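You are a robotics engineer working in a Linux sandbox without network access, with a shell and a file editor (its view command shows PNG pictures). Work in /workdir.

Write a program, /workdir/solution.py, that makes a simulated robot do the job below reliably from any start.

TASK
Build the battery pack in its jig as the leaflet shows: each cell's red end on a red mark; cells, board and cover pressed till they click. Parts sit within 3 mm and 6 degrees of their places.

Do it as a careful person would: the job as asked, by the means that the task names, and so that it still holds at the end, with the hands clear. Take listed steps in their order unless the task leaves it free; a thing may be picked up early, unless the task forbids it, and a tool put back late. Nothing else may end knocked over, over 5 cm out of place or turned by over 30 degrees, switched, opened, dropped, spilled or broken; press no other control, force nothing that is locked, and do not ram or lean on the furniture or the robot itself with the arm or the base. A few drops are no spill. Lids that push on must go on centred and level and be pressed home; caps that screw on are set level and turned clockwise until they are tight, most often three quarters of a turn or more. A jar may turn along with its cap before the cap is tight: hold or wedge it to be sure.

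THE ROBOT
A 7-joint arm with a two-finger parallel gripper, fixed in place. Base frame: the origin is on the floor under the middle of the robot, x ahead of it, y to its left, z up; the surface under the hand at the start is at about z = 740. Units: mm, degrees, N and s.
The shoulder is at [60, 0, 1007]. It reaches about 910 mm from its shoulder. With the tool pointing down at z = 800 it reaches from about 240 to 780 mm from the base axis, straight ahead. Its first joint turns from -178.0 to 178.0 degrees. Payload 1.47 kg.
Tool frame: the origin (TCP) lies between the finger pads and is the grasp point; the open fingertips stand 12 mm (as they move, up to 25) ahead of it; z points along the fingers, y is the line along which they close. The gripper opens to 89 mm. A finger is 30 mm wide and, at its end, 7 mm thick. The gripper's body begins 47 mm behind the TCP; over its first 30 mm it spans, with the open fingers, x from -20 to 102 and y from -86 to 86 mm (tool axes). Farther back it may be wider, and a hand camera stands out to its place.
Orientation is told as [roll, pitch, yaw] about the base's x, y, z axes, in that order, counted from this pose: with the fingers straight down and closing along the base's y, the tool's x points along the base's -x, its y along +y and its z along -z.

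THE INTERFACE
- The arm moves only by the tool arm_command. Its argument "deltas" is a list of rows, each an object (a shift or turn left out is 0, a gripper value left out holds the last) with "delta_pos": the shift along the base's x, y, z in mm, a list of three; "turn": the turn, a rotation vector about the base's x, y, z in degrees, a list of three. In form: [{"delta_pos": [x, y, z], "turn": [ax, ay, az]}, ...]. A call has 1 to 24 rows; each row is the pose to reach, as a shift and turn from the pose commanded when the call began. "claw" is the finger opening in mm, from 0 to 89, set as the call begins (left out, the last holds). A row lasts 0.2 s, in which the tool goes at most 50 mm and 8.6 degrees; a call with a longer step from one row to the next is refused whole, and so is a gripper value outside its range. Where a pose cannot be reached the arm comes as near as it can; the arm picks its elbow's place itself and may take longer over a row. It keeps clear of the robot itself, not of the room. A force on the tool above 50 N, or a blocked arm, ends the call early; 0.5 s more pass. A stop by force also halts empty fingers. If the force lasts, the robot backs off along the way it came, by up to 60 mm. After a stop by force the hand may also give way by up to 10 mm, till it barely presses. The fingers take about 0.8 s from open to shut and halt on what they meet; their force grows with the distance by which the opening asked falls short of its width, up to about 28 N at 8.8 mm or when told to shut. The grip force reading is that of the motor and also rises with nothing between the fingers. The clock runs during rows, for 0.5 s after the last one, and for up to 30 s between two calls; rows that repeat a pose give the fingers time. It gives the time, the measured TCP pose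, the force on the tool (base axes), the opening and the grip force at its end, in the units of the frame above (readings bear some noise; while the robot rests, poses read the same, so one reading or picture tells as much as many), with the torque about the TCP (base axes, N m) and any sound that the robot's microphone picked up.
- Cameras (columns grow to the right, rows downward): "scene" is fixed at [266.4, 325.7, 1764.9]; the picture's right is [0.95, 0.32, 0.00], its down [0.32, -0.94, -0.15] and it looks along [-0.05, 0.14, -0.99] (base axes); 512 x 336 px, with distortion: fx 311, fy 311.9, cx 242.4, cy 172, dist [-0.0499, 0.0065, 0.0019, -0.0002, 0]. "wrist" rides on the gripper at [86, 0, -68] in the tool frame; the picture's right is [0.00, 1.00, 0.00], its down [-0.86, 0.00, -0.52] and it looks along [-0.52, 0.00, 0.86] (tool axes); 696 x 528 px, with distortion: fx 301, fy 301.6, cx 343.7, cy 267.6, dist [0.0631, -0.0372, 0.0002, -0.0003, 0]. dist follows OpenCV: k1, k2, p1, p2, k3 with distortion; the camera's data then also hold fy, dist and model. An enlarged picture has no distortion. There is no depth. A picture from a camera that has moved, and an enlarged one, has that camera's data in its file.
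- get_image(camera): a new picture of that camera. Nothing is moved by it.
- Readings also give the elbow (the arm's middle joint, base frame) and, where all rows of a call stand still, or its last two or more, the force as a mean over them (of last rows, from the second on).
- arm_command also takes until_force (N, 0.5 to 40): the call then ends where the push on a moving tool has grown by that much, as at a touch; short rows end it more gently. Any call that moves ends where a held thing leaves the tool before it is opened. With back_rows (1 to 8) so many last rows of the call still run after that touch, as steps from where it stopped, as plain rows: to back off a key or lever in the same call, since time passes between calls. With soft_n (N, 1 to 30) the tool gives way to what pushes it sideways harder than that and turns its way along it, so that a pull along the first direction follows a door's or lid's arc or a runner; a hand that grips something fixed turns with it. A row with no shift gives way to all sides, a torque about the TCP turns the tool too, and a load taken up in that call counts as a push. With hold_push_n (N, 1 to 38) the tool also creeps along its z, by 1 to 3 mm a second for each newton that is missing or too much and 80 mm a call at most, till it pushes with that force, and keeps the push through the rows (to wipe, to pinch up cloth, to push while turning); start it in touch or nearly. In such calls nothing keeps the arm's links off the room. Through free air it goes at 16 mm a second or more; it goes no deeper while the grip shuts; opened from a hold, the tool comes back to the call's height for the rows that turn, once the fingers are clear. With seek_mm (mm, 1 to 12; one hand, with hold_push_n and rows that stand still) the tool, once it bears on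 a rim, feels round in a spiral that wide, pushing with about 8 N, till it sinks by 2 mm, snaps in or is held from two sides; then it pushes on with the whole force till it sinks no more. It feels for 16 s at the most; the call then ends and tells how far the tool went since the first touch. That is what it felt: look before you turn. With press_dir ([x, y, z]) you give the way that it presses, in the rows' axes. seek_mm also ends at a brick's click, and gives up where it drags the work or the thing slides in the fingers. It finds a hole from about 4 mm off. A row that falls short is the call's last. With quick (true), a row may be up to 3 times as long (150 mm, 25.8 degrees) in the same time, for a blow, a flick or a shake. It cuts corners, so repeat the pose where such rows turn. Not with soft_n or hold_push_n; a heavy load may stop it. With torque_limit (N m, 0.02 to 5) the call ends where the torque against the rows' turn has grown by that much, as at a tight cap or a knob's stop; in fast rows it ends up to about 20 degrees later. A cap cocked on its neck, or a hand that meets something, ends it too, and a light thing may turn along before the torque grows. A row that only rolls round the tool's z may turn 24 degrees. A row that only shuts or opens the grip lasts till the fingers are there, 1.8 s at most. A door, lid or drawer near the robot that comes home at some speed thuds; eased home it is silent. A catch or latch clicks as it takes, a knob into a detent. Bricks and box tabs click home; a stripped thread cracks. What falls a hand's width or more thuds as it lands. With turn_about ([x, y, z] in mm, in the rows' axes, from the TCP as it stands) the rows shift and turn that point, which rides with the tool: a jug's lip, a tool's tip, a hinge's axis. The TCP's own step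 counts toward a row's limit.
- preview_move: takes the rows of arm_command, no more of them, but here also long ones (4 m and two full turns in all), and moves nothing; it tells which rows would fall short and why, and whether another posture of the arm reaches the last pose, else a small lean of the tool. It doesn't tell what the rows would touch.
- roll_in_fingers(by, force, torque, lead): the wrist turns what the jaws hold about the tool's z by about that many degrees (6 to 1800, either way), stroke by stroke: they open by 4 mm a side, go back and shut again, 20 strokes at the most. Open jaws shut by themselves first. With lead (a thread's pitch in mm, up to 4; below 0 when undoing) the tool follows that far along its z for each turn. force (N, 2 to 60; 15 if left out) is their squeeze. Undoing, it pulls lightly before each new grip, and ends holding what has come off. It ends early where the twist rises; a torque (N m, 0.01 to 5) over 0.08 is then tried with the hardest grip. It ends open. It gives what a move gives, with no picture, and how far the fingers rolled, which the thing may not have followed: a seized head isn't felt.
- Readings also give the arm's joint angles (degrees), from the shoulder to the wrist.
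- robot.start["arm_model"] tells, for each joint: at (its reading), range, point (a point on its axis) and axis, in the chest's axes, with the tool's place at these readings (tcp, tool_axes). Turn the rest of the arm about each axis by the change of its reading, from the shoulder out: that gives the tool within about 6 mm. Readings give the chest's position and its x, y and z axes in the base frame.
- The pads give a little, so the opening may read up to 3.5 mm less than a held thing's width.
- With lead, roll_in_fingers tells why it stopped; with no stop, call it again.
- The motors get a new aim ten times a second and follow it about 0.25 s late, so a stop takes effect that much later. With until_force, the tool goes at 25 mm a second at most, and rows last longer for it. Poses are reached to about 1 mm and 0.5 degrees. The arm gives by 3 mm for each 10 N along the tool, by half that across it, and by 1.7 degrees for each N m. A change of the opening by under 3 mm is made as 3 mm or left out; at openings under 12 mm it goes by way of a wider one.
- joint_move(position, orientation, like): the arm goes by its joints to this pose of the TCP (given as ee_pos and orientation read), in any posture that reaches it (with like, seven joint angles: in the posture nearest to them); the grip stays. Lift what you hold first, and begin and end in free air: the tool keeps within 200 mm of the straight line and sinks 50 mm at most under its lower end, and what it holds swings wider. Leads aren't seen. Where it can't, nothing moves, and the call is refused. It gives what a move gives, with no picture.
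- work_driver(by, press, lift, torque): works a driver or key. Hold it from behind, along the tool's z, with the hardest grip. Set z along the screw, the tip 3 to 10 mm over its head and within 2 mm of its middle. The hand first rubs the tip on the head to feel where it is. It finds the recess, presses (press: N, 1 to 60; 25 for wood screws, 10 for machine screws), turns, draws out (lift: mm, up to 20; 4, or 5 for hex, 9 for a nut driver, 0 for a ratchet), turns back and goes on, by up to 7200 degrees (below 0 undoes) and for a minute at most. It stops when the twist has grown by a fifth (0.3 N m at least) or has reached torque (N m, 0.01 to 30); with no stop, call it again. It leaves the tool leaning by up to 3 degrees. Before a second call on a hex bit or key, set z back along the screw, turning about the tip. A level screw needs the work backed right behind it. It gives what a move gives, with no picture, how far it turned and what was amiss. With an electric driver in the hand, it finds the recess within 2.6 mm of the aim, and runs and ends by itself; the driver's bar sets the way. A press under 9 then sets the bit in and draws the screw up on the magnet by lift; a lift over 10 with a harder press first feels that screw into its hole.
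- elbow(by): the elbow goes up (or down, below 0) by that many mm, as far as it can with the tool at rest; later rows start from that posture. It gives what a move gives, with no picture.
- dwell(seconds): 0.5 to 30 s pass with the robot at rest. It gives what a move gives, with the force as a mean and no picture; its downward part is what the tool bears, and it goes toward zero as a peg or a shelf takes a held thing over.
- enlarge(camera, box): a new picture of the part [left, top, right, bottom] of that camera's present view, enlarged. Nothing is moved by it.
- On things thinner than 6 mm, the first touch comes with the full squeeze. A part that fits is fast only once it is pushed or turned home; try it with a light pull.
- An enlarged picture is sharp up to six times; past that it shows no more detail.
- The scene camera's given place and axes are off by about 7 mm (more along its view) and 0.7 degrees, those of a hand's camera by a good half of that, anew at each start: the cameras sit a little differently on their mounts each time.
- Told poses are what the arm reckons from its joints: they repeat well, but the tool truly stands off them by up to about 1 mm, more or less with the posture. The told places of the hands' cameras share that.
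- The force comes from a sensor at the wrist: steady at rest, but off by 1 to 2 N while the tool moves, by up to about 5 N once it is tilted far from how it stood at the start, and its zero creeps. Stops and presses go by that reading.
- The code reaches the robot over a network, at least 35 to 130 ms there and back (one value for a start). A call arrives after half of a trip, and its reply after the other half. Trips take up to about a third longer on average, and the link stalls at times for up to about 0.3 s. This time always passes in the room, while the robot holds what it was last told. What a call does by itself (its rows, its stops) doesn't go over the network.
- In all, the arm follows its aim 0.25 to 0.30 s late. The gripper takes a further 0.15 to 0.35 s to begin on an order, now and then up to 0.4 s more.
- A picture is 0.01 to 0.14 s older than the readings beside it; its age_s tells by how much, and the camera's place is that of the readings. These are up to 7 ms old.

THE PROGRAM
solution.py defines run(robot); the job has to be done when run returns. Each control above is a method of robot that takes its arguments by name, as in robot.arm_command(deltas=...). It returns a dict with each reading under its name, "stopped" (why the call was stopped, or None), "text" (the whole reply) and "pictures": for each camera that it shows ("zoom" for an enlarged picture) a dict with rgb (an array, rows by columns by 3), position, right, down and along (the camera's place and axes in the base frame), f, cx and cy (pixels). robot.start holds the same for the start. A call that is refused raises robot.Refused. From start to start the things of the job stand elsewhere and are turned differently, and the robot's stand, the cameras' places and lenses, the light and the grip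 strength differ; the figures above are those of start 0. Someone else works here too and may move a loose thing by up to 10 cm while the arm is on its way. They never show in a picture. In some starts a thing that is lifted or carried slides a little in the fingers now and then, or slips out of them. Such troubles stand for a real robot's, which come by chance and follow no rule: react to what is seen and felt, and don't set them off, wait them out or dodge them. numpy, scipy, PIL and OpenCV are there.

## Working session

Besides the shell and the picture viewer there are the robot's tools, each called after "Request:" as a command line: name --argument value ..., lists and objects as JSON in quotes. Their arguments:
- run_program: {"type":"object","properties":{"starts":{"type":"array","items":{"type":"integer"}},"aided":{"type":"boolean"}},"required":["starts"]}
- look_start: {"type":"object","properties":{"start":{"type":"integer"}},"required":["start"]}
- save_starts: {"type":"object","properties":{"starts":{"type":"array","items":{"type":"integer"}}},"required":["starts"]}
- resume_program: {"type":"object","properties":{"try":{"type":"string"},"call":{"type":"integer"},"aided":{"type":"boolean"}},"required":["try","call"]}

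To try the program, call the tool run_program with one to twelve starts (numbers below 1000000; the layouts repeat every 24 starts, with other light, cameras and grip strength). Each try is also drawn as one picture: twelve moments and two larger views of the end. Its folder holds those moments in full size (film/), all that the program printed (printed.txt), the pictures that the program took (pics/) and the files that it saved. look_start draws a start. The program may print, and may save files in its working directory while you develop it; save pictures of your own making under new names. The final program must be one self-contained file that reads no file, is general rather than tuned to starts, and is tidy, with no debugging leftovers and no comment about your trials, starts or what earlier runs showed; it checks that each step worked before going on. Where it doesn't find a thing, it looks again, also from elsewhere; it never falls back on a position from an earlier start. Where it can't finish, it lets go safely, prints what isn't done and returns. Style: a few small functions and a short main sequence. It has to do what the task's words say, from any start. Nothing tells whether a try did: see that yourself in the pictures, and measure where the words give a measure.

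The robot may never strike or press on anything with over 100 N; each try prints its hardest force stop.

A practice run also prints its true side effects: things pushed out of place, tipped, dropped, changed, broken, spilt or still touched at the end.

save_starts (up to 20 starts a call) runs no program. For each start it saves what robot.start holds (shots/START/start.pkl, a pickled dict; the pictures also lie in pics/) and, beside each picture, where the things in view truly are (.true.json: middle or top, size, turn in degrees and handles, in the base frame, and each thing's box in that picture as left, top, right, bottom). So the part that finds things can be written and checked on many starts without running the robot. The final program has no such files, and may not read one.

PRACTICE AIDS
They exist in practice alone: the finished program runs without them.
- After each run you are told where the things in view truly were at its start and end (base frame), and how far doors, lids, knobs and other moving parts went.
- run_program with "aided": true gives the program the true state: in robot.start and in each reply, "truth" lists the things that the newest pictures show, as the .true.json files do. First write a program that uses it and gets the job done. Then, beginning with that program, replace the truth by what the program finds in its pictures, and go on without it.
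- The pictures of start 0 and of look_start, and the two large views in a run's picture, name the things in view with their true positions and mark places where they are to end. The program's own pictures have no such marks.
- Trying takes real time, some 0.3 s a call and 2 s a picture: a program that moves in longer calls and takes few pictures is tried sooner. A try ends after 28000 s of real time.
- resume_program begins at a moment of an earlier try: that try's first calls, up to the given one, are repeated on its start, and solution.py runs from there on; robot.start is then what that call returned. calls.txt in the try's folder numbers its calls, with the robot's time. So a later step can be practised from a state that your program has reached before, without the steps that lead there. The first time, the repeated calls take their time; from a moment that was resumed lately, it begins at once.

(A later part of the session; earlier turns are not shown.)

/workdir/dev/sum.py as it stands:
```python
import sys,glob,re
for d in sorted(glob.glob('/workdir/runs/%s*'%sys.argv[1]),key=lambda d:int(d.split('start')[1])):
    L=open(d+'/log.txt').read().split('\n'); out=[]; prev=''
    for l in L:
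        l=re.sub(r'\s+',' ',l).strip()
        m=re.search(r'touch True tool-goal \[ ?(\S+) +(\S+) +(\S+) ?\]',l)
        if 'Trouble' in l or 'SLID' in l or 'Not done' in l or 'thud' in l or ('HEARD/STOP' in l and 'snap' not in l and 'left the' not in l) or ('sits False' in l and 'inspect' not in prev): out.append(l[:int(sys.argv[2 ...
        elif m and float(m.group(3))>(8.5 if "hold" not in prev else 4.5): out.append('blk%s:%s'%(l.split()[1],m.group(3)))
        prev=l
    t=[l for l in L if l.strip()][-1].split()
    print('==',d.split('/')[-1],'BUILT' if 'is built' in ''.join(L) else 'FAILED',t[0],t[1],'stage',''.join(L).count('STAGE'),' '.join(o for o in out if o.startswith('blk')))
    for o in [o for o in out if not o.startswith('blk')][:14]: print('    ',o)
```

Request:
run_program --starts '[17,18,19,20,21,22,23,24,25,26,27,28]'

```text
start 17: the program ran to its end; ended at 585 s after 474 calls; force stops 0; side effects: none; picture: runs/029_start17/film.png
truly, at the start (base frame, mm): battery jig middle [60.0, 595.0, 749.0], turned 0.0 degrees; battery shell middle [16.0, 460.0, 756.0], turned -3.0 degrees; contact plate middle [241.0, 642.0, 753.0], turned 0.0 degrees; contact plate middle [283.0, 642.0, 753.0], turned 0.0 degrees; contact plate middle [325.0, 641.0, 753.0], turned 0.0 degrees; contact plate middle [367.0, 641.0, 753.0], turned 0.0 degrees; protection board middle [451.0, 649.0, 746.0], turned 85.0 degrees; battery cover middle [12.0, 372.0, 751.0], turned -3.0 degrees; lithium cell middle [232.0, 361.0, 753.0], turned 0.0 degrees; lithium cell middle [332.0, 361.0, 753.0], turned -180.0 degrees; lithium cell middle [408.0, 391.0, 749.0], turned -92.0 degrees; lithium cell middle [442.0, 518.0, 749.0], turned 66.0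 degrees; lithium cell middle [229.0, 446.0, 753.0], turned -58.0 degrees; lithium cell middle [159.0, 686.0, 749.0], turned -125.0 degrees; shell tray middle [14.0, 416.0, 743.0], turned -3.0 degrees; cell tray middle [282.0, 413.0, 747.0], turned 0.0 degrees
truly, at the end (base frame, mm): battery jig middle [60.0, 595.0, 749.0], turned 0.0 degrees; battery shell middle [60.0, 595.0, 764.0], turned 0.0 degrees; contact plate middle [95.0, 596.0, 763.0], turned 1.0 degrees; protection board middle [60.0, 595.0, 779.0], turned 0.0 degrees; battery cover middle [60.0, 595.0, 771.0], turned 0.0 degrees; lithium cell middle [60.0, 579.0, 764.0], turned 0.0 degrees; shell tray middle [14.0, 416.0, 743.0], turned -3.0 degrees; battery leaflet middle [161.0, 847.0, 873.0], turned -5.0 degrees; plate tray middle [303.0, 609.0, 746.0], turned 0.0 degrees; print key middle [-210.0, 717.0, 831.0], slid to -0.0 (shut 0.0, open 2.0); cell tray middle [282.0, 413.0, 747.0], turned 0.0 degrees; label printer middle [-238.0, 755.0, 802.0], turned 0.0 degrees
truly, parts that move: print key slides from 0 (shut) to 2 (open) mm: -0 at the start, -0 to -0 on the way, -0 at the end
The battery pack is built.

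start 18: the program ran to its end; ended at 689 s after 616 calls; force stops 0; side effects: none; picture: runs/029_start18/film.png
truly, at the start (base frame, mm): battery jig middle [495.0, 40.0, 749.0], turned -90.0 degrees; battery shell middle [374.0, 121.0, 756.0], turned -89.0 degrees; contact plate middle [566.0, -155.0, 753.0], turned -94.0 degrees; contact plate middle [563.0, -197.0, 753.0], turned -94.0 degrees; contact plate middle [560.0, -239.0, 753.0], turned -94.0 degrees; contact plate middle [557.0, -281.0, 753.0], turned -94.0 degrees; protection board middle [493.0, -347.0, 746.0], turned -1.0 degrees; battery cover middle [286.0, 119.0, 751.0], turned -89.0 degrees; lithium cell middle [646.0, -359.0, 749.0], turned -15.0 degrees; lithium cell middle [371.0, -308.0, 749.0], turned 73.0 degrees; lithium cell middle [275.0, -328.0, 749.0], turned 160.0 degrees; lithium cell middle [396.0, -96.0, 753.0], turned -90.0 degrees; lithium cell middle [334.0, -193.0, 753.0], turned -17.0 degrees; plate tray middle [530.0, -216.0, 746.0], turned -94.0 degrees; cell tray middle [344.0, -146.0, 747.0], turned -90.0 degrees; battery leaflet middle [767.0, 12.0, 873.0], turned -77.0 degrees
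truly, at the end (base frame, mm): battery jig middle [495.0, 40.0, 749.0], turned -90.0 degrees; battery shell middle [495.0, 40.0, 764.0], turned -90.0 degrees; contact plate middle [495.0, 143.0, 763.0], turned -90.0 degrees; contact plate middle [495.0, 74.0, 763.0], turned -89.0 degrees; contact plate middle [495.0, 5.0, 763.0], turned -90.0 degrees; contact plate middle [495.0, -64.0, 763.0], turned -90.0 degrees; protection board middle [494.0, -309.0, 746.0], turned 5.0 degrees; battery cover middle [286.0, 119.0, 751.0], turned -89.0 degrees; lithium cell middle [512.0, -29.0, 764.0], turned -90.0 degrees; lithium cell middle [479.0, -29.0, 764.0], turned -90.0 degrees; lithium cell middle [512.0, 40.0, 764.0], turned -90.0 degrees; lithium cell middle [479.0, 40.0, 764.0], turned -90.0 degrees; lithium cell middle [512.0, 109.0, 764.0], turned -90.0 degrees; lithium cell middle [479.0, 109.0, 764.0], turned -90.0 degrees; shell tray middle [330.0, 120.0, 743.0], turned -89.0 degrees; cell tray middle [344.0, -146.0, 747.0], turned -90.0 degrees
truly, parts that move: print key slides from 0 (shut) to 2 (open) mm: -0 at the start, -0 to -0 on the way, -0 at the end
Trouble: the cell is not where it was seen
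Trouble: a move was stopped: stopped in row 5: the held thing left the tool; the commanded pose is now the measured one
Trouble: no board is in sight and in reach
Trouble: no board is in sight and in reach
Trouble: no board is in sight and in reach
Trouble: no board is in sight and in reach
Trouble: no board is in sight and in reach
Trouble: no board is in sight and in reach
Trouble: no board is in sight and in reach
Trouble: no board is in sight and in reach
Not done: board, cover

start 19: the program ran to its end; ended at 520 s after 433 calls; force stops 0; side effects: none; picture: runs/029_start19/film.png
truly, at the start (base frame, mm): battery jig middle [502.0, -38.0, 749.0], turned -94.0 degrees; battery shell middle [374.0, -35.0, 756.0], turned -90.0 degrees; contact plate middle [554.0, -292.0, 753.0], turned -90.0 degrees; contact plate middle [554.0, -334.0, 753.0], turned -90.0 degrees; contact plate middle [554.0, -376.0, 753.0], turned -90.0 degrees; contact plate middle [554.0, -418.0, 753.0], turned -90.0 degrees; protection board middle [451.0, -391.0, 753.0], turned -55.0 degrees; battery cover middle [286.0, -35.0, 751.0], turned -90.0 degrees; lithium cell middle [278.0, -255.0, 753.0], turned -90.0 degrees; lithium cell middle [316.0, -473.0, 749.0], turned 152.0 degrees; lithium cell middle [330.0, -255.0, 753.0], turned 90.0 degrees; lithium cell middle [218.0, -201.0, 749.0], turned -90.0 degrees; lithium cell middle [324.0, -187.0, 749.0], turned 179.0 degrees; lithium cell middle [484.0, -232.0, 749.0], turned 179.0 degrees; cell tray middle [330.0, -305.0, 747.0], turned -90.0 degrees; plate tray middle [522.0, -355.0, 746.0], turned -90.0 degrees
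truly, at the end (base frame, mm): battery jig middle [502.0, -38.0, 749.0], turned -94.0 degrees; battery shell middle [502.0, -38.0, 764.0], turned -94.0 degrees; contact plate middle [500.0, -73.0, 763.0], turned -93.0 degrees; protection board middle [502.0, -38.0, 779.0], turned -94.0 degrees; battery cover middle [502.0, -38.0, 771.0], turned -94.0 degrees; lithium cell middle [486.0, -37.0, 764.0], turned -93.0 degrees; shell tray middle [330.0, -35.0, 743.0], turned -90.0 degrees; print key middle [617.0, 160.0, 831.0], slid to -0.0 (shut 0.0, open 2.0); label printer middle [655.0, 188.0, 802.0], turned -90.0 degrees; battery leaflet middle [770.0, -169.0, 873.0], turned -85.0 degrees; cell tray middle [330.0, -305.0, 747.0], turned -90.0 degrees; plate tray middle [522.0, -355.0, 746.0], turned -90.0 degrees; computer power button middle [729.0, 265.0, 796.0], slid to -0.0 (shut 0.0, open 2.0); laptop service cover middle [437.0, 350.0, 761.0], turned -94.0 degrees; label printer cord middle [873.0, 193.0, 768.0]
truly, parts that move: print key slides from 0 (shut) to 2 (open) mm: -0 at the start, -0 to -0 on the way, -0 at the end; computer power button slides from 0 (shut) to 2 (open) mm: -0 at the start, -0 to -0 on the way, -0 at the end
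The battery pack is built.

start 20: the program ran to its end; ended at 566 s after 486 calls; force stops 0; side effects: none; picture: runs/029_start20/film.png
truly, at the start (base frame, mm): battery jig middle [60.0, 545.0, 749.0], turned 0.0 degrees; battery shell middle [-16.0, 404.0, 756.0], turned -2.0 degrees; contact plate middle [267.0, 668.0, 753.0], turned -11.0 degrees; contact plate middle [308.0, 660.0, 753.0], turned -11.0 degrees; contact plate middle [349.0, 652.0, 753.0], turned -11.0 degrees; contact plate middle [391.0, 643.0, 753.0], turned -11.0 degrees; protection board middle [421.0, 408.0, 746.0], turned -36.0 degrees; battery cover middle [-19.0, 316.0, 751.0], turned -2.0 degrees; lithium cell middle [213.0, 380.0, 753.0], turned 179.0 degrees; lithium cell middle [384.0, 310.0, 749.0], turned -102.0 degrees; lithium cell middle [131.0, 677.0, 749.0], turned 137.0 degrees; lithium cell middle [459.0, 619.0, 749.0], turned -101.0 degrees; lithium cell middle [196.0, 267.0, 749.0], turned -176.0 degrees; lithium cell middle [11.0, 650.0, 749.0], turned -58.0 degrees; cell tray middle [255.0, 380.0, 747.0], turned 0.0 degrees; shell tray middle [-18.0, 360.0, 743.0], turned -2.0 degrees
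truly, at the end (base frame, mm): battery jig middle [60.0, 545.0, 749.0], turned 0.0 degrees; battery shell middle [60.0, 545.0, 764.0], turned 0.0 degrees; contact plate middle [95.0, 546.0, 763.0], turned 1.0 degrees; protection board middle [60.0, 545.0, 779.0], turned 0.0 degrees; battery cover middle [60.0, 545.0, 771.0], turned 0.0 degrees; lithium cell middle [60.0, 529.0, 764.0], turned 0.0 degrees; lithium cell middle [60.0, 562.0, 764.0], turned 0.0 degrees; shell tray middle [-18.0, 360.0, 743.0], turned -2.0 degrees; cell tray middle [255.0, 380.0, 747.0], turned 0.0 degrees; battery leaflet middle [110.0, 841.0, 873.0], turned 2.0 degrees; plate tray middle [323.0, 624.0, 746.0], turned -11.0 degrees; label printer middle [-238.0, 705.0, 802.0], turned 0.0 degrees
truly, parts that move: print key slides from 0 (shut) to 2 (open) mm: -0 at the start, -0 to -0 on the way, -0 at the end
Trouble: a move was stopped: stopped in row 5: the held thing left the tool; the commanded pose is now the measured one
Trouble: a move was stopped: stopped in row 15: the held thing left the tool; the commanded pose is now the measured one
The battery pack is built.

start 21: the program ran to its end; ended at 620 s after 499 calls; force stops 0; side effects: none; picture: runs/029_start21/film.png
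truly, at the start (base frame, mm): battery jig middle [37.0, 612.0, 749.0], turned -7.0 degrees; battery shell middle [-15.0, 474.0, 756.0], turned 0.0 degrees; contact plate middle [236.0, 669.0, 753.0], turned 3.0 degrees; contact plate middle [278.0, 671.0, 753.0], turned 3.0 degrees; contact plate middle [320.0, 673.0, 753.0], turned 3.0 degrees; contact plate middle [362.0, 675.0, 753.0], turned 3.0 degrees; protection board middle [417.0, 614.0, 751.0], turned 7.0 degrees; battery cover middle [-15.0, 386.0, 751.0], turned 0.0 degrees; lithium cell middle [-69.0, 330.0, 749.0], turned -5.0 degrees; lithium cell middle [423.0, 492.0, 749.0], turned -172.0 degrees; lithium cell middle [404.0, 432.0, 749.0], turned -33.0 degrees; lithium cell middle [416.0, 682.0, 749.0], turned 96.0 degrees; lithium cell middle [394.0, 336.0, 749.0], turned -60.0 degrees; lithium cell middle [254.0, 447.0, 753.0], turned 48.0 degrees; shell tray middle [-15.0, 430.0, 743.0], turned 0.0 degrees; cell tray middle [255.0, 430.0, 747.0], turned 0.0 degrees
truly, at the end (base frame, mm): battery jig middle [37.0, 612.0, 749.0], turned -7.0 degrees; battery shell middle [37.0, 612.0, 764.0], turned -7.0 degrees; contact plate middle [72.0, 609.0, 763.0], turned -7.0 degrees; protection board middle [37.0, 612.0, 779.0], turned -7.0 degrees; battery cover middle [37.0, 612.0, 771.0], turned -7.0 degrees; lithium cell middle [39.0, 629.0, 764.0], turned -7.0 degrees; shell tray middle [-15.0, 430.0, 743.0], turned 0.0 degrees; battery leaflet middle [108.0, 895.0, 873.0], turned 4.0 degrees; plate tray middle [301.0, 640.0, 746.0], turned 2.0 degrees; cell tray middle [255.0, 430.0, 747.0], turned 0.0 degrees; label printer middle [-238.0, 755.0, 802.0], turned 0.0 degrees
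truly, parts that move: print key slides from 0 (shut) to 2 (open) mm: -0 at the start, -0 to -0 on the way, -0 at the end
Trouble: a pose is out of reach
The battery pack is built.

start 22: the program ran to its end; ended at 623 s after 525 calls; force stops 0; side effects: none; picture: runs/029_start22/film.png
truly, at the start (base frame, mm): battery jig middle [508.0, -62.0, 749.0], turned 92.0 degrees; battery shell middle [377.0, 27.0, 756.0], turned -88.0 degrees; contact plate middle [565.0, -239.0, 753.0], turned -88.0 degrees; contact plate middle [566.0, -281.0, 753.0], turned -88.0 degrees; contact plate middle [568.0, -323.0, 753.0], turned -88.0 degrees; contact plate middle [569.0, -365.0, 753.0], turned -88.0 degrees; protection board middle [493.0, -305.0, 758.0], turned -88.0 degrees; battery cover middle [289.0, 25.0, 751.0], turned -88.0 degrees; lithium cell middle [280.0, -206.0, 753.0], turned -87.0 degrees; lithium cell middle [356.0, -417.0, 749.0], turned 20.0 degrees; lithium cell middle [593.0, -148.0, 749.0], turned -92.0 degrees; lithium cell middle [306.0, -301.0, 753.0], turned -14.0 degrees; lithium cell middle [384.0, -200.0, 753.0], turned -87.0 degrees; lithium cell middle [384.0, -388.0, 749.0], turned -180.0 degrees; cell tray middle [335.0, -253.0, 747.0], turned -87.0 degrees; plate tray middle [535.0, -303.0, 746.0], turned -88.0 degrees
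truly, at the end (base frame, mm): battery jig middle [508.0, -62.0, 749.0], turned 92.0 degrees; battery shell middle [508.0, -63.0, 764.0], turned -88.0 degrees; protection board middle [508.0, -63.0, 779.0], turned -88.0 degrees; battery cover middle [508.0, -63.0, 771.0], turned -88.0 degrees; lithium cell middle [525.0, -62.0, 764.0], turned -88.0 degrees; shell tray middle [333.0, 26.0, 743.0], turned -88.0 degrees; plate tray middle [535.0, -303.0, 746.0], turned -88.0 degrees; battery leaflet middle [772.0, -137.0, 873.0], turned -97.0 degrees; cell tray middle [335.0, -253.0, 747.0], turned -87.0 degrees; print key middle [617.0, 210.0, 831.0], slid to -0.0 (shut 0.0, open 2.0); label printer middle [655.0, 238.0, 802.0], turned -90.0 degrees; computer power button middle [729.0, 315.0, 796.0], slid to -0.0 (shut 0.0, open 2.0)
truly, parts that move: print key slides from 0 (shut) to 2 (open) mm: -0 at the start, -0 to -0 on the way, -0 at the end; computer power button slides from 0 (shut) to 2 (open) mm: -0 at the start, -0 to -0 on the way, -0 at the end
Trouble: the fingers did not shut on the cell
The battery pack is built.

start 23: the program ran to its end; ended at 509 s after 433 calls; force stops 0; side effects: none; picture: runs/029_start23/film.png
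truly, at the start (base frame, mm): battery jig middle [346.0, 477.0, 749.0], turned -44.0 degrees; battery shell middle [254.0, 417.0, 756.0], turned -45.0 degrees; contact plate middle [563.0, 362.0, 753.0], turned -45.0 degrees; contact plate middle [592.0, 333.0, 753.0], turned -45.0 degrees; contact plate middle [622.0, 303.0, 753.0], turned -45.0 degrees; contact plate middle [652.0, 273.0, 753.0], turned -45.0 degrees; protection board middle [493.0, 386.0, 746.0], turned -142.0 degrees; battery cover middle [191.0, 354.0, 751.0], turned -45.0 degrees; lithium cell middle [344.0, 185.0, 753.0], turned -45.0 degrees; lithium cell middle [278.0, 236.0, 749.0], turned -152.0 degrees; lithium cell middle [381.0, 222.0, 753.0], turned 135.0 degrees; lithium cell middle [451.0, 151.0, 753.0], turned -45.0 degrees; lithium cell middle [751.0, 320.0, 749.0], turned 4.0 degrees; lithium cell middle [621.0, 126.0, 749.0], turned 53.0 degrees; shell tray middle [223.0, 385.0, 743.0], turned -45.0 degrees; print key middle [288.0, 726.0, 831.0], slid to -0.0 (shut 0.0, open 2.0)
truly, at the end (base frame, mm): battery jig middle [346.0, 477.0, 749.0], turned -44.0 degrees; battery shell middle [346.0, 478.0, 764.0], turned -44.0 degrees; contact plate middle [371.0, 454.0, 763.0], turned -44.0 degrees; protection board middle [346.0, 478.0, 779.0], turned -44.0 degrees; battery cover middle [346.0, 478.0, 771.0], turned -44.0 degrees; lithium cell middle [335.0, 466.0, 764.0], turned -44.0 degrees; shell tray middle [223.0, 385.0, 743.0], turned -45.0 degrees; print key middle [288.0, 726.0, 831.0], slid to -0.0 (shut 0.0, open 2.0); label printer middle [295.0, 773.0, 802.0], turned -45.0 degrees; cell tray middle [416.0, 186.0, 747.0], turned -45.0 degrees; plate tray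 middle [584.0, 295.0, 746.0], turned -45.0 degrees; battery leaflet middle [653.0, 604.0, 873.0], turned -53.0 degrees; laptop service cover middle [26.0, 733.0, 761.0], turned -49.0 degrees
truly, parts that move: print key slides from 0 (shut) to 2 (open) mm: -0 at the start, -0 to -0 on the way, -0 at the end
The battery pack is built.

start 24: the program ran to its end; ended at 557 s after 479 calls; force stops 0; side effects: none; picture: runs/029_start24/film.png
truly, at the start (base frame, mm): battery jig middle [110.0, 595.0, 749.0], turned 0.0 degrees; battery shell middle [30.0, 459.0, 756.0], turned 1.0 degrees; contact plate middle [293.0, 648.0, 753.0], turned 2.0 degrees; contact plate middle [335.0, 650.0, 753.0], turned 2.0 degrees; contact plate middle [377.0, 652.0, 753.0], turned 2.0 degrees; contact plate middle [419.0, 653.0, 753.0], turned 2.0 degrees; protection board middle [468.0, 459.0, 746.0], turned -136.0 degrees; battery cover middle [32.0, 371.0, 751.0], turned 1.0 degrees; lithium cell middle [206.0, 539.0, 749.0], turned 1.0 degrees; lithium cell middle [355.0, 378.0, 753.0], turned 180.0 degrees; lithium cell middle [208.0, 322.0, 749.0], turned 20.0 degrees; lithium cell middle [368.0, 502.0, 753.0], turned 14.0 degrees; lithium cell middle [247.0, 439.0, 753.0], turned 117.0 degrees; lithium cell middle [474.0, 676.0, 749.0], turned -91.0 degrees; cell tray middle [305.0, 430.0, 747.0], turned 0.0 degrees; shell tray middle [31.0, 415.0, 743.0], turned 1.0 degrees
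truly, at the end (base frame, mm): battery jig middle [110.0, 595.0, 749.0], turned 0.0 degrees; battery shell middle [110.0, 595.0, 764.0], turned 0.0 degrees; contact plate middle [144.0, 596.0, 763.0], turned 0.0 degrees; protection board middle [110.0, 595.0, 779.0], turned 0.0 degrees; battery cover middle [110.0, 595.0, 771.0], turned 0.0 degrees; lithium cell middle [110.0, 612.0, 764.0], turned 0.0 degrees; shell tray middle [31.0, 415.0, 743.0], turned 1.0 degrees; battery leaflet middle [157.0, 839.0, 873.0], turned -6.0 degrees; plate tray middle [358.0, 619.0, 746.0], turned 2.0 degrees; cell tray middle [305.0, 430.0, 747.0], turned 0.0 degrees; print key middle [-160.0, 717.0, 831.0], slid to -0.0 (shut 0.0, open 2.0); label printer middle [-188.0, 755.0, 802.0], turned 0.0 degrees; computer power button middle [-265.0, 828.0, 796.0], slid to -0.0 (shut 0.0, open 2.0)
truly, parts that move: print key slides from 0 (shut) to 2 (open) mm: -0 at the start, -0 to -0 on the way, -0 at the end; computer power button slides from 0 (shut) to 2 (open) mm: -0 at the start, -0 to -0 on the way, -0 at the end
Trouble: the cell is not where it was seen
The battery pack is built.

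start 25: the program ran to its end; ended at 519 s after 422 calls; force stops 1, the hardest at 50 N; side effects: none; picture: runs/029_start25/film.png
truly, at the start (base frame, mm): battery jig middle [568.0, 107.0, 749.0], turned -99.0 degrees; battery shell middle [430.0, 107.0, 756.0], turned -88.0 degrees; contact plate middle [589.0, -93.0, 753.0], turned -90.0 degrees; contact plate middle [589.0, -135.0, 753.0], turned -90.0 degrees; contact plate middle [589.0, -177.0, 753.0], turned -90.0 degrees; contact plate middle [588.0, -219.0, 753.0], turned -90.0 degrees; protection board middle [699.0, -316.0, 746.0], turned 4.0 degrees; battery cover middle [342.0, 104.0, 751.0], turned -88.0 degrees; lithium cell middle [310.0, -321.0, 749.0], turned 69.0 degrees; lithium cell middle [388.0, -336.0, 749.0], turned -136.0 degrees; lithium cell middle [380.0, -105.0, 753.0], turned 90.0 degrees; lithium cell middle [380.0, -205.0, 753.0], turned -90.0 degrees; lithium cell middle [432.0, -105.0, 753.0], turned -90.0 degrees; lithium cell middle [270.0, -31.0, 749.0], turned 90.0 degrees; cell tray middle [380.0, -155.0, 747.0], turned -90.0 degrees; plate tray middle [557.0, -156.0, 746.0], turned -90.0 degrees
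truly, at the end (base frame, mm): battery jig middle [568.0, 107.0, 749.0], turned -99.0 degrees; battery shell middle [568.0, 107.0, 764.0], turned -99.0 degrees; protection board middle [568.0, 107.0, 779.0], turned -99.0 degrees; battery cover middle [568.0, 107.0, 771.0], turned -99.0 degrees; lithium cell middle [552.0, 109.0, 764.0], turned -99.0 degrees; shell tray middle [386.0, 106.0, 743.0], turned -88.0 degrees; battery leaflet middle [830.0, 35.0, 873.0], turned -96.0 degrees; label printer middle [705.0, 338.0, 802.0], turned -90.0 degrees; plate tray middle [557.0, -156.0, 746.0], turned -90.0 degrees; cell tray middle [380.0, -155.0, 747.0], turned -90.0 degrees; laptop service cover middle [487.0, 500.0, 761.0], turned -94.0 degrees; label printer cord middle [923.0, 343.0, 768.0]
truly, parts that move: print key slides from 0 (shut) to 2 (open) mm: -0 at the start, -0 to -0 on the way, -0 at the end
The battery pack is built.

start 26: the program ran to its end; ended at 568 s after 468 calls; force stops 0; side effects: none; picture: runs/029_start26/film.png
truly, at the start (base frame, mm): battery jig middle [160.0, 545.0, 749.0], turned 0.0 degrees; battery shell middle [82.0, 424.0, 756.0], turned -7.0 degrees; contact plate middle [352.0, 609.0, 753.0], turned 2.0 degrees; contact plate middle [394.0, 611.0, 753.0], turned 2.0 degrees; contact plate middle [436.0, 612.0, 753.0], turned 2.0 degrees; contact plate middle [478.0, 614.0, 753.0], turned 2.0 degrees; protection board middle [519.0, 445.0, 746.0], turned -148.0 degrees; battery cover middle [72.0, 337.0, 751.0], turned -7.0 degrees; lithium cell middle [521.0, 350.0, 749.0], turned -163.0 degrees; lithium cell middle [401.0, 341.0, 753.0], turned -180.0 degrees; lithium cell middle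 [300.0, 392.0, 753.0], turned -180.0 degrees; lithium cell middle [386.0, 419.0, 753.0], turned -160.0 degrees; lithium cell middle [270.0, 628.0, 749.0], turned -3.0 degrees; lithium cell middle [421.0, 265.0, 749.0], turned -179.0 degrees; print key middle [-110.0, 667.0, 831.0], slid to -0.0 (shut 0.0, open 2.0); cover screw middle [-187.0, 569.0, 762.0], turned to 720.0 degrees (shut 0.0, open 720.0)
truly, at the end (base frame, mm): battery jig middle [160.0, 545.0, 749.0], turned 0.0 degrees; battery shell middle [160.0, 545.0, 764.0], turned 0.0 degrees; protection board middle [160.0, 545.0, 779.0], turned 0.0 degrees; battery cover middle [160.0, 545.0, 771.0], turned 0.0 degrees; lithium cell middle [160.0, 562.0, 764.0], turned 0.0 degrees; shell tray middle [77.0, 380.0, 743.0], turned -7.0 degrees; cell tray middle [350.0, 392.0, 747.0], turned 0.0 degrees; plate tray middle [416.0, 580.0, 746.0], turned 2.0 degrees; battery leaflet middle [260.0, 817.0, 873.0], turned 13.0 degrees; label printer middle [-138.0, 705.0, 802.0], turned 0.0 degrees
truly, parts that move: print key slides from 0 (shut) to 2 (open) mm: -0 at the start, -0 to -0 on the way, -0 at the end; cover screw turns from 0 (shut) to 720 (open) degrees: 720 at the start, 720 to 720 on the way, 720 at the end
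Trouble: a move was stopped: stopped in row 5: the held thing left the tool; the commanded pose is now the measured one
The battery pack is built.

start 27: the program ran to its end; ended at 776 s after 647 calls; force stops 0; side effects: none; picture: runs/029_start27/film.png
truly, at the start (base frame, mm): battery jig middle [5.0, 625.0, 749.0], turned 159.0 degrees; battery shell middle [-15.0, 474.0, 756.0], turned 0.0 degrees; contact plate middle [251.0, 660.0, 753.0], turned -4.0 degrees; contact plate middle [292.0, 658.0, 753.0], turned -4.0 degrees; contact plate middle [334.0, 655.0, 753.0], turned -4.0 degrees; contact plate middle [376.0, 652.0, 753.0], turned -4.0 degrees; protection board middle [435.0, 608.0, 746.0], turned 101.0 degrees; battery cover middle [-15.0, 386.0, 751.0], turned 0.0 degrees; lithium cell middle [428.0, 376.0, 749.0], turned -120.0 degrees; lithium cell middle [425.0, 435.0, 749.0], turned -127.0 degrees; lithium cell middle [205.0, 430.0, 753.0], turned 180.0 degrees; lithium cell middle [305.0, 430.0, 753.0], turned 0.0 degrees; lithium cell middle [128.0, 470.0, 749.0], turned -96.0 degrees; lithium cell middle [305.0, 482.0, 753.0], turned 180.0 degrees; shell tray middle [-15.0, 430.0, 743.0], turned 0.0 degrees; cell tray middle [255.0, 430.0, 747.0], turned 0.0 degrees
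truly, at the end (base frame, mm): battery jig middle [5.0, 625.0, 749.0], turned 159.0 degrees; battery shell middle [5.0, 625.0, 764.0], turned -21.0 degrees; contact plate middle [-91.0, 662.0, 763.0], turned 159.0 degrees; contact plate middle [-27.0, 637.0, 763.0], turned -19.0 degrees; contact plate middle [37.0, 612.0, 763.0], turned -21.0 degrees; contact plate middle [102.0, 588.0, 763.0], turned -20.0 degrees; protection board middle [449.0, 695.0, 746.0], turned 93.0 degrees; battery cover middle [-15.0, 386.0, 751.0], turned 0.0 degrees; lithium cell middle [-65.0, 634.0, 764.0], turned -21.0 degrees; lithium cell middle [64.0, 585.0, 764.0], turned -21.0 degrees; lithium cell middle [-53.0, 665.0, 764.0], turned -21.0 degrees; lithium cell middle [76.0, 616.0, 764.0], turned -21.0 degrees; lithium cell middle [-1.0, 610.0, 764.0], turned -21.0 degrees; lithium cell middle [11.0, 640.0, 764.0], turned -21.0 degrees; battery leaflet middle [72.0, 839.0, 873.0], turned -2.0 degrees; shell tray middle [-15.0, 430.0, 743.0], turned 0.0 degrees
truly, parts that move: print key slides from 0 (shut) to 2 (open) mm: -0 at the start, -0 to -0 on the way, -0 at the end
Trouble: the fingers did not shut on the board
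Trouble: the fingers did not shut on the board
Trouble: the fingers did not shut on the board
Trouble: the fingers did not shut on the board
Trouble: a pose is out of reach
Trouble: the fingers did not shut on the board
Trouble: no board is in sight and in reach
Trouble: no board is in sight and in reach
Trouble: no board is in sight and in reach
Not done: board, cover

start 28: the program ran to its end; ended at 171 s after 179 calls; force stops 0; side effects: none; picture: runs/029_start28/film.png
truly, at the start (base frame, mm): battery jig middle [46.0, 586.0, 749.0], turned -14.0 degrees; battery shell middle [35.0, 424.0, 756.0], turned 0.0 degrees; contact plate middle [363.0, 644.0, 753.0], turned -22.0 degrees; contact plate middle [402.0, 629.0, 753.0], turned -22.0 degrees; contact plate middle [441.0, 614.0, 753.0], turned -22.0 degrees; contact plate middle [481.0, 598.0, 753.0], turned -22.0 degrees; protection board middle [370.0, 518.0, 753.0], turned -47.0 degrees; battery cover middle [35.0, 336.0, 751.0], turned 0.0 degrees; lithium cell middle [173.0, 358.0, 749.0], turned 97.0 degrees; lithium cell middle [478.0, 316.0, 749.0], turned 151.0 degrees; lithium cell middle [318.0, 367.0, 753.0], turned 92.0 degrees; lithium cell middle [475.0, 389.0, 749.0], turned 177.0 degrees; lithium cell middle [255.0, 432.0, 753.0], turned 0.0 degrees; lithium cell middle [282.0, 306.0, 753.0], turned -176.0 degrees; cell tray middle [305.0, 380.0, 747.0], turned 0.0 degrees
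truly, at the end (base frame, mm): battery jig middle [46.0, 586.0, 749.0], turned -14.0 degrees; battery shell middle [46.0, 586.0, 764.0], turned -14.0 degrees; contact plate middle [363.0, 644.0, 753.0], turned -22.0 degrees; contact plate middle [402.0, 629.0, 753.0], turned -22.0 degrees; contact plate middle [441.0, 614.0, 753.0], turned -22.0 degrees; contact plate middle [481.0, 598.0, 753.0], turned -22.0 degrees; protection board middle [370.0, 518.0, 753.0], turned -47.0 degrees; battery cover middle [35.0, 336.0, 751.0], turned 0.0 degrees; lithium cell middle [478.0, 316.0, 749.0], turned 151.0 degrees; lithium cell middle [318.0, 367.0, 753.0], turned 92.0 degrees; lithium cell middle [475.0, 389.0, 749.0], turned 177.0 degrees; lithium cell middle [255.0, 432.0, 753.0], turned 0.0 degrees; lithium cell middle [282.0, 306.0, 753.0], turned -176.0 degrees; print key middle [-160.0, 667.0, 831.0], slid to -0.0 (shut 0.0, open 2.0); shell tray middle [35.0, 380.0, 743.0], turned 0.0 degrees; battery leaflet middle [152.0, 827.0, 873.0], turned 0.0 degrees
truly, parts that move: print key slides from 0 (shut) to 2 (open) mm: -0 at the start, -0 to -0 on the way, -0 at the end
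Trouble: no contact plate is in sight and in reach
Trouble: no contact plate is in sight and in reach
Trouble: no contact plate is in sight and in reach
Trouble: no contact plate is in sight and in reach
Trouble: no contact plate is in sight and in reach
Trouble: no contact plate is in sight and in reach
Trouble: no contact plate is in sight and in reach
Trouble: no contact plate is in sight and in reach
Trouble: no contact plate is in sight and in reach
Not done: contact plate, contact plate, contact plate, contact plate, cell, cell, cell, cell, cell, cell, board, cover
```

```bash
cd /workdir && python dev/sum.py 029 220; wc -l src/*.py
```

```text
== 029_start17 BUILT 585 #474 stage 3 blk#412:9.
== 029_start18 FAILED 689 #616 stage 3 
     292 #268 >>> Trouble: the cell is not where it was seen
     495 #429 >>> Trouble: a move was stopped: stopped in row 5: the held thing left the tool; the commanded pose is now the measured one
     519 #452 >>> Trouble: no board is in sight and in reach
     544 #476 sits False board share 0.05 [ 0.4 -2.2 -0. 0. -0.2 1.4]
     544 #476 >>> Trouble: no board is in sight and in reach
     568 #499 >>> Trouble: no board is in sight and in reach
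     592 #522 >>> Trouble: no board is in sight and in reach
     617 #546 sits False board share 0.05 [ 0.5 -2. -0. 0. -0.1 1.3]
     617 #546 >>> Trouble: no board is in sight and in reach
     643 #570 sits False board share 0.05 [ 0.4 -2.3 -0. 0. -0.1 1.3]
     643 #570 >>> Trouble: no board is in sight and in reach
     666 #593 >>> Trouble: no board is in sight and in reach
     689 #616 >>> Trouble: no board is in sight and in reach
     689 #616 >>> Not done: board, cover
== 029_start19 BUILT 520 #433 stage 1 
== 029_start20 BUILT 566 #486 stage 1 
     271 #245 >>> Trouble: a move was stopped: stopped in row 5: the held thing left the tool; the commanded pose is now the measured one
     430 #372 >>> Trouble: a move was stopped: stopped in row 15: the held thing left the tool; the commanded pose is now the measured one
     457 #396 sits False cell share 0.00 [ 0. 0. 0. 0. 0. -0.]
== 029_start21 BUILT 620 #499 stage 1 blk#56:5.8 blk#62:6.6
     446 #363 >>> Trouble: a pose is out of reach
     475 #387 sits False cell share 0.00 [ 0. -0. 0. 0. -0. 0.]
== 029_start22 BUILT 623 #525 stage 2 blk#56:4.8 blk#62:5. blk#68:5.7 blk#178:5.3 blk#437:12.6 blk#475:5.8
     228 #205 >>> Trouble: the fingers did not shut on the cell
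== 029_start23 BUILT 509 #433 stage 1 
== 029_start24 BUILT 557 #479 stage 1 
     347 #309 >>> Trouble: the cell is not where it was seen
     372 #334 sits False cell share 0.00 [-0. 0. 0. -0. -0. -0.]
== 029_start25 BUILT 518 #422 stage 0 
== 029_start26 BUILT 568 #468 stage 0 blk#82:5.2
     504 #414 >>> Trouble: a move was stopped: stopped in row 5: the held thing left the tool; the commanded pose is now the measured one
     531 #438 sits False cover share 0.28 [ 0.7 -2.7 -0.1 0. -1.2 -0.2]
     543 #451 hold cover share 0.77 [ 1.6 0. 2.9 0.1 -0.5 0.1] w 57.5 SLID
== 029_start27 FAILED 776 #647 stage 1 
     467 #395 >>> Trouble: the fingers did not shut on the board
     513 #431 >>> Trouble: the fingers did not shut on the board
     541 #456 sits False board share 0.06 [-0.2 -2.1 0. 0. 0.1 1.4]
     560 #468 >>> Trouble: the fingers did not shut on the board
     606 #504 >>> Trouble: the fingers did not shut on the board
     636 #529 sits False board share 0.05 [-0.1 -2. 0. 0. 0.1 1.3]
     652 #540 >>> Trouble: a pose is out of reach
     698 #576 >>> Trouble: the fingers did not shut on the board
     726 #601 sits False board share 0.05 [-0.4 -1.9 0. 0. 0.2 1.3]
     726 #601 >>> Trouble: no board is in sight and in reach
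     751 #624 >>> Trouble: no board is in sight and in reach
     776 #647 >>> Trouble: no board is in sight and in reach
     776 #647 >>> Not done: board, cover
== 029_start28 FAILED 170 #179 stage 0 
     68 #67 >>> Trouble: no contact plate is in sight and in reach
     81 #81 >>> Trouble: no contact plate is in sight and in reach
     94 #95 >>> Trouble: no contact plate is in sight and in reach
     107 #109 >>> Trouble: no contact plate is in sight and in reach
     120 #123 >>> Trouble: no contact plate is in sight and in reach
     133 #137 >>> Trouble: no contact plate is in sight and in reach
     146 #151 >>> Trouble: no contact plate is in sight and in reach
     158 #165 >>> Trouble: no contact plate is in sight and in reach
     170 #179 >>> Trouble: no contact plate is in sight and in reach
     170 #179 >>> Not done: contact plate, contact plate, contact plate, contact plate, cell, cell, cell, cell, cell, cell, board, cover
  179 src/a_core.py
  131 src/b_models.py
  205 src/c_view.py
   68 src/d_grasps.py
  274 src/e_bench.py
  323 src/f_job.py
 1180 total
```

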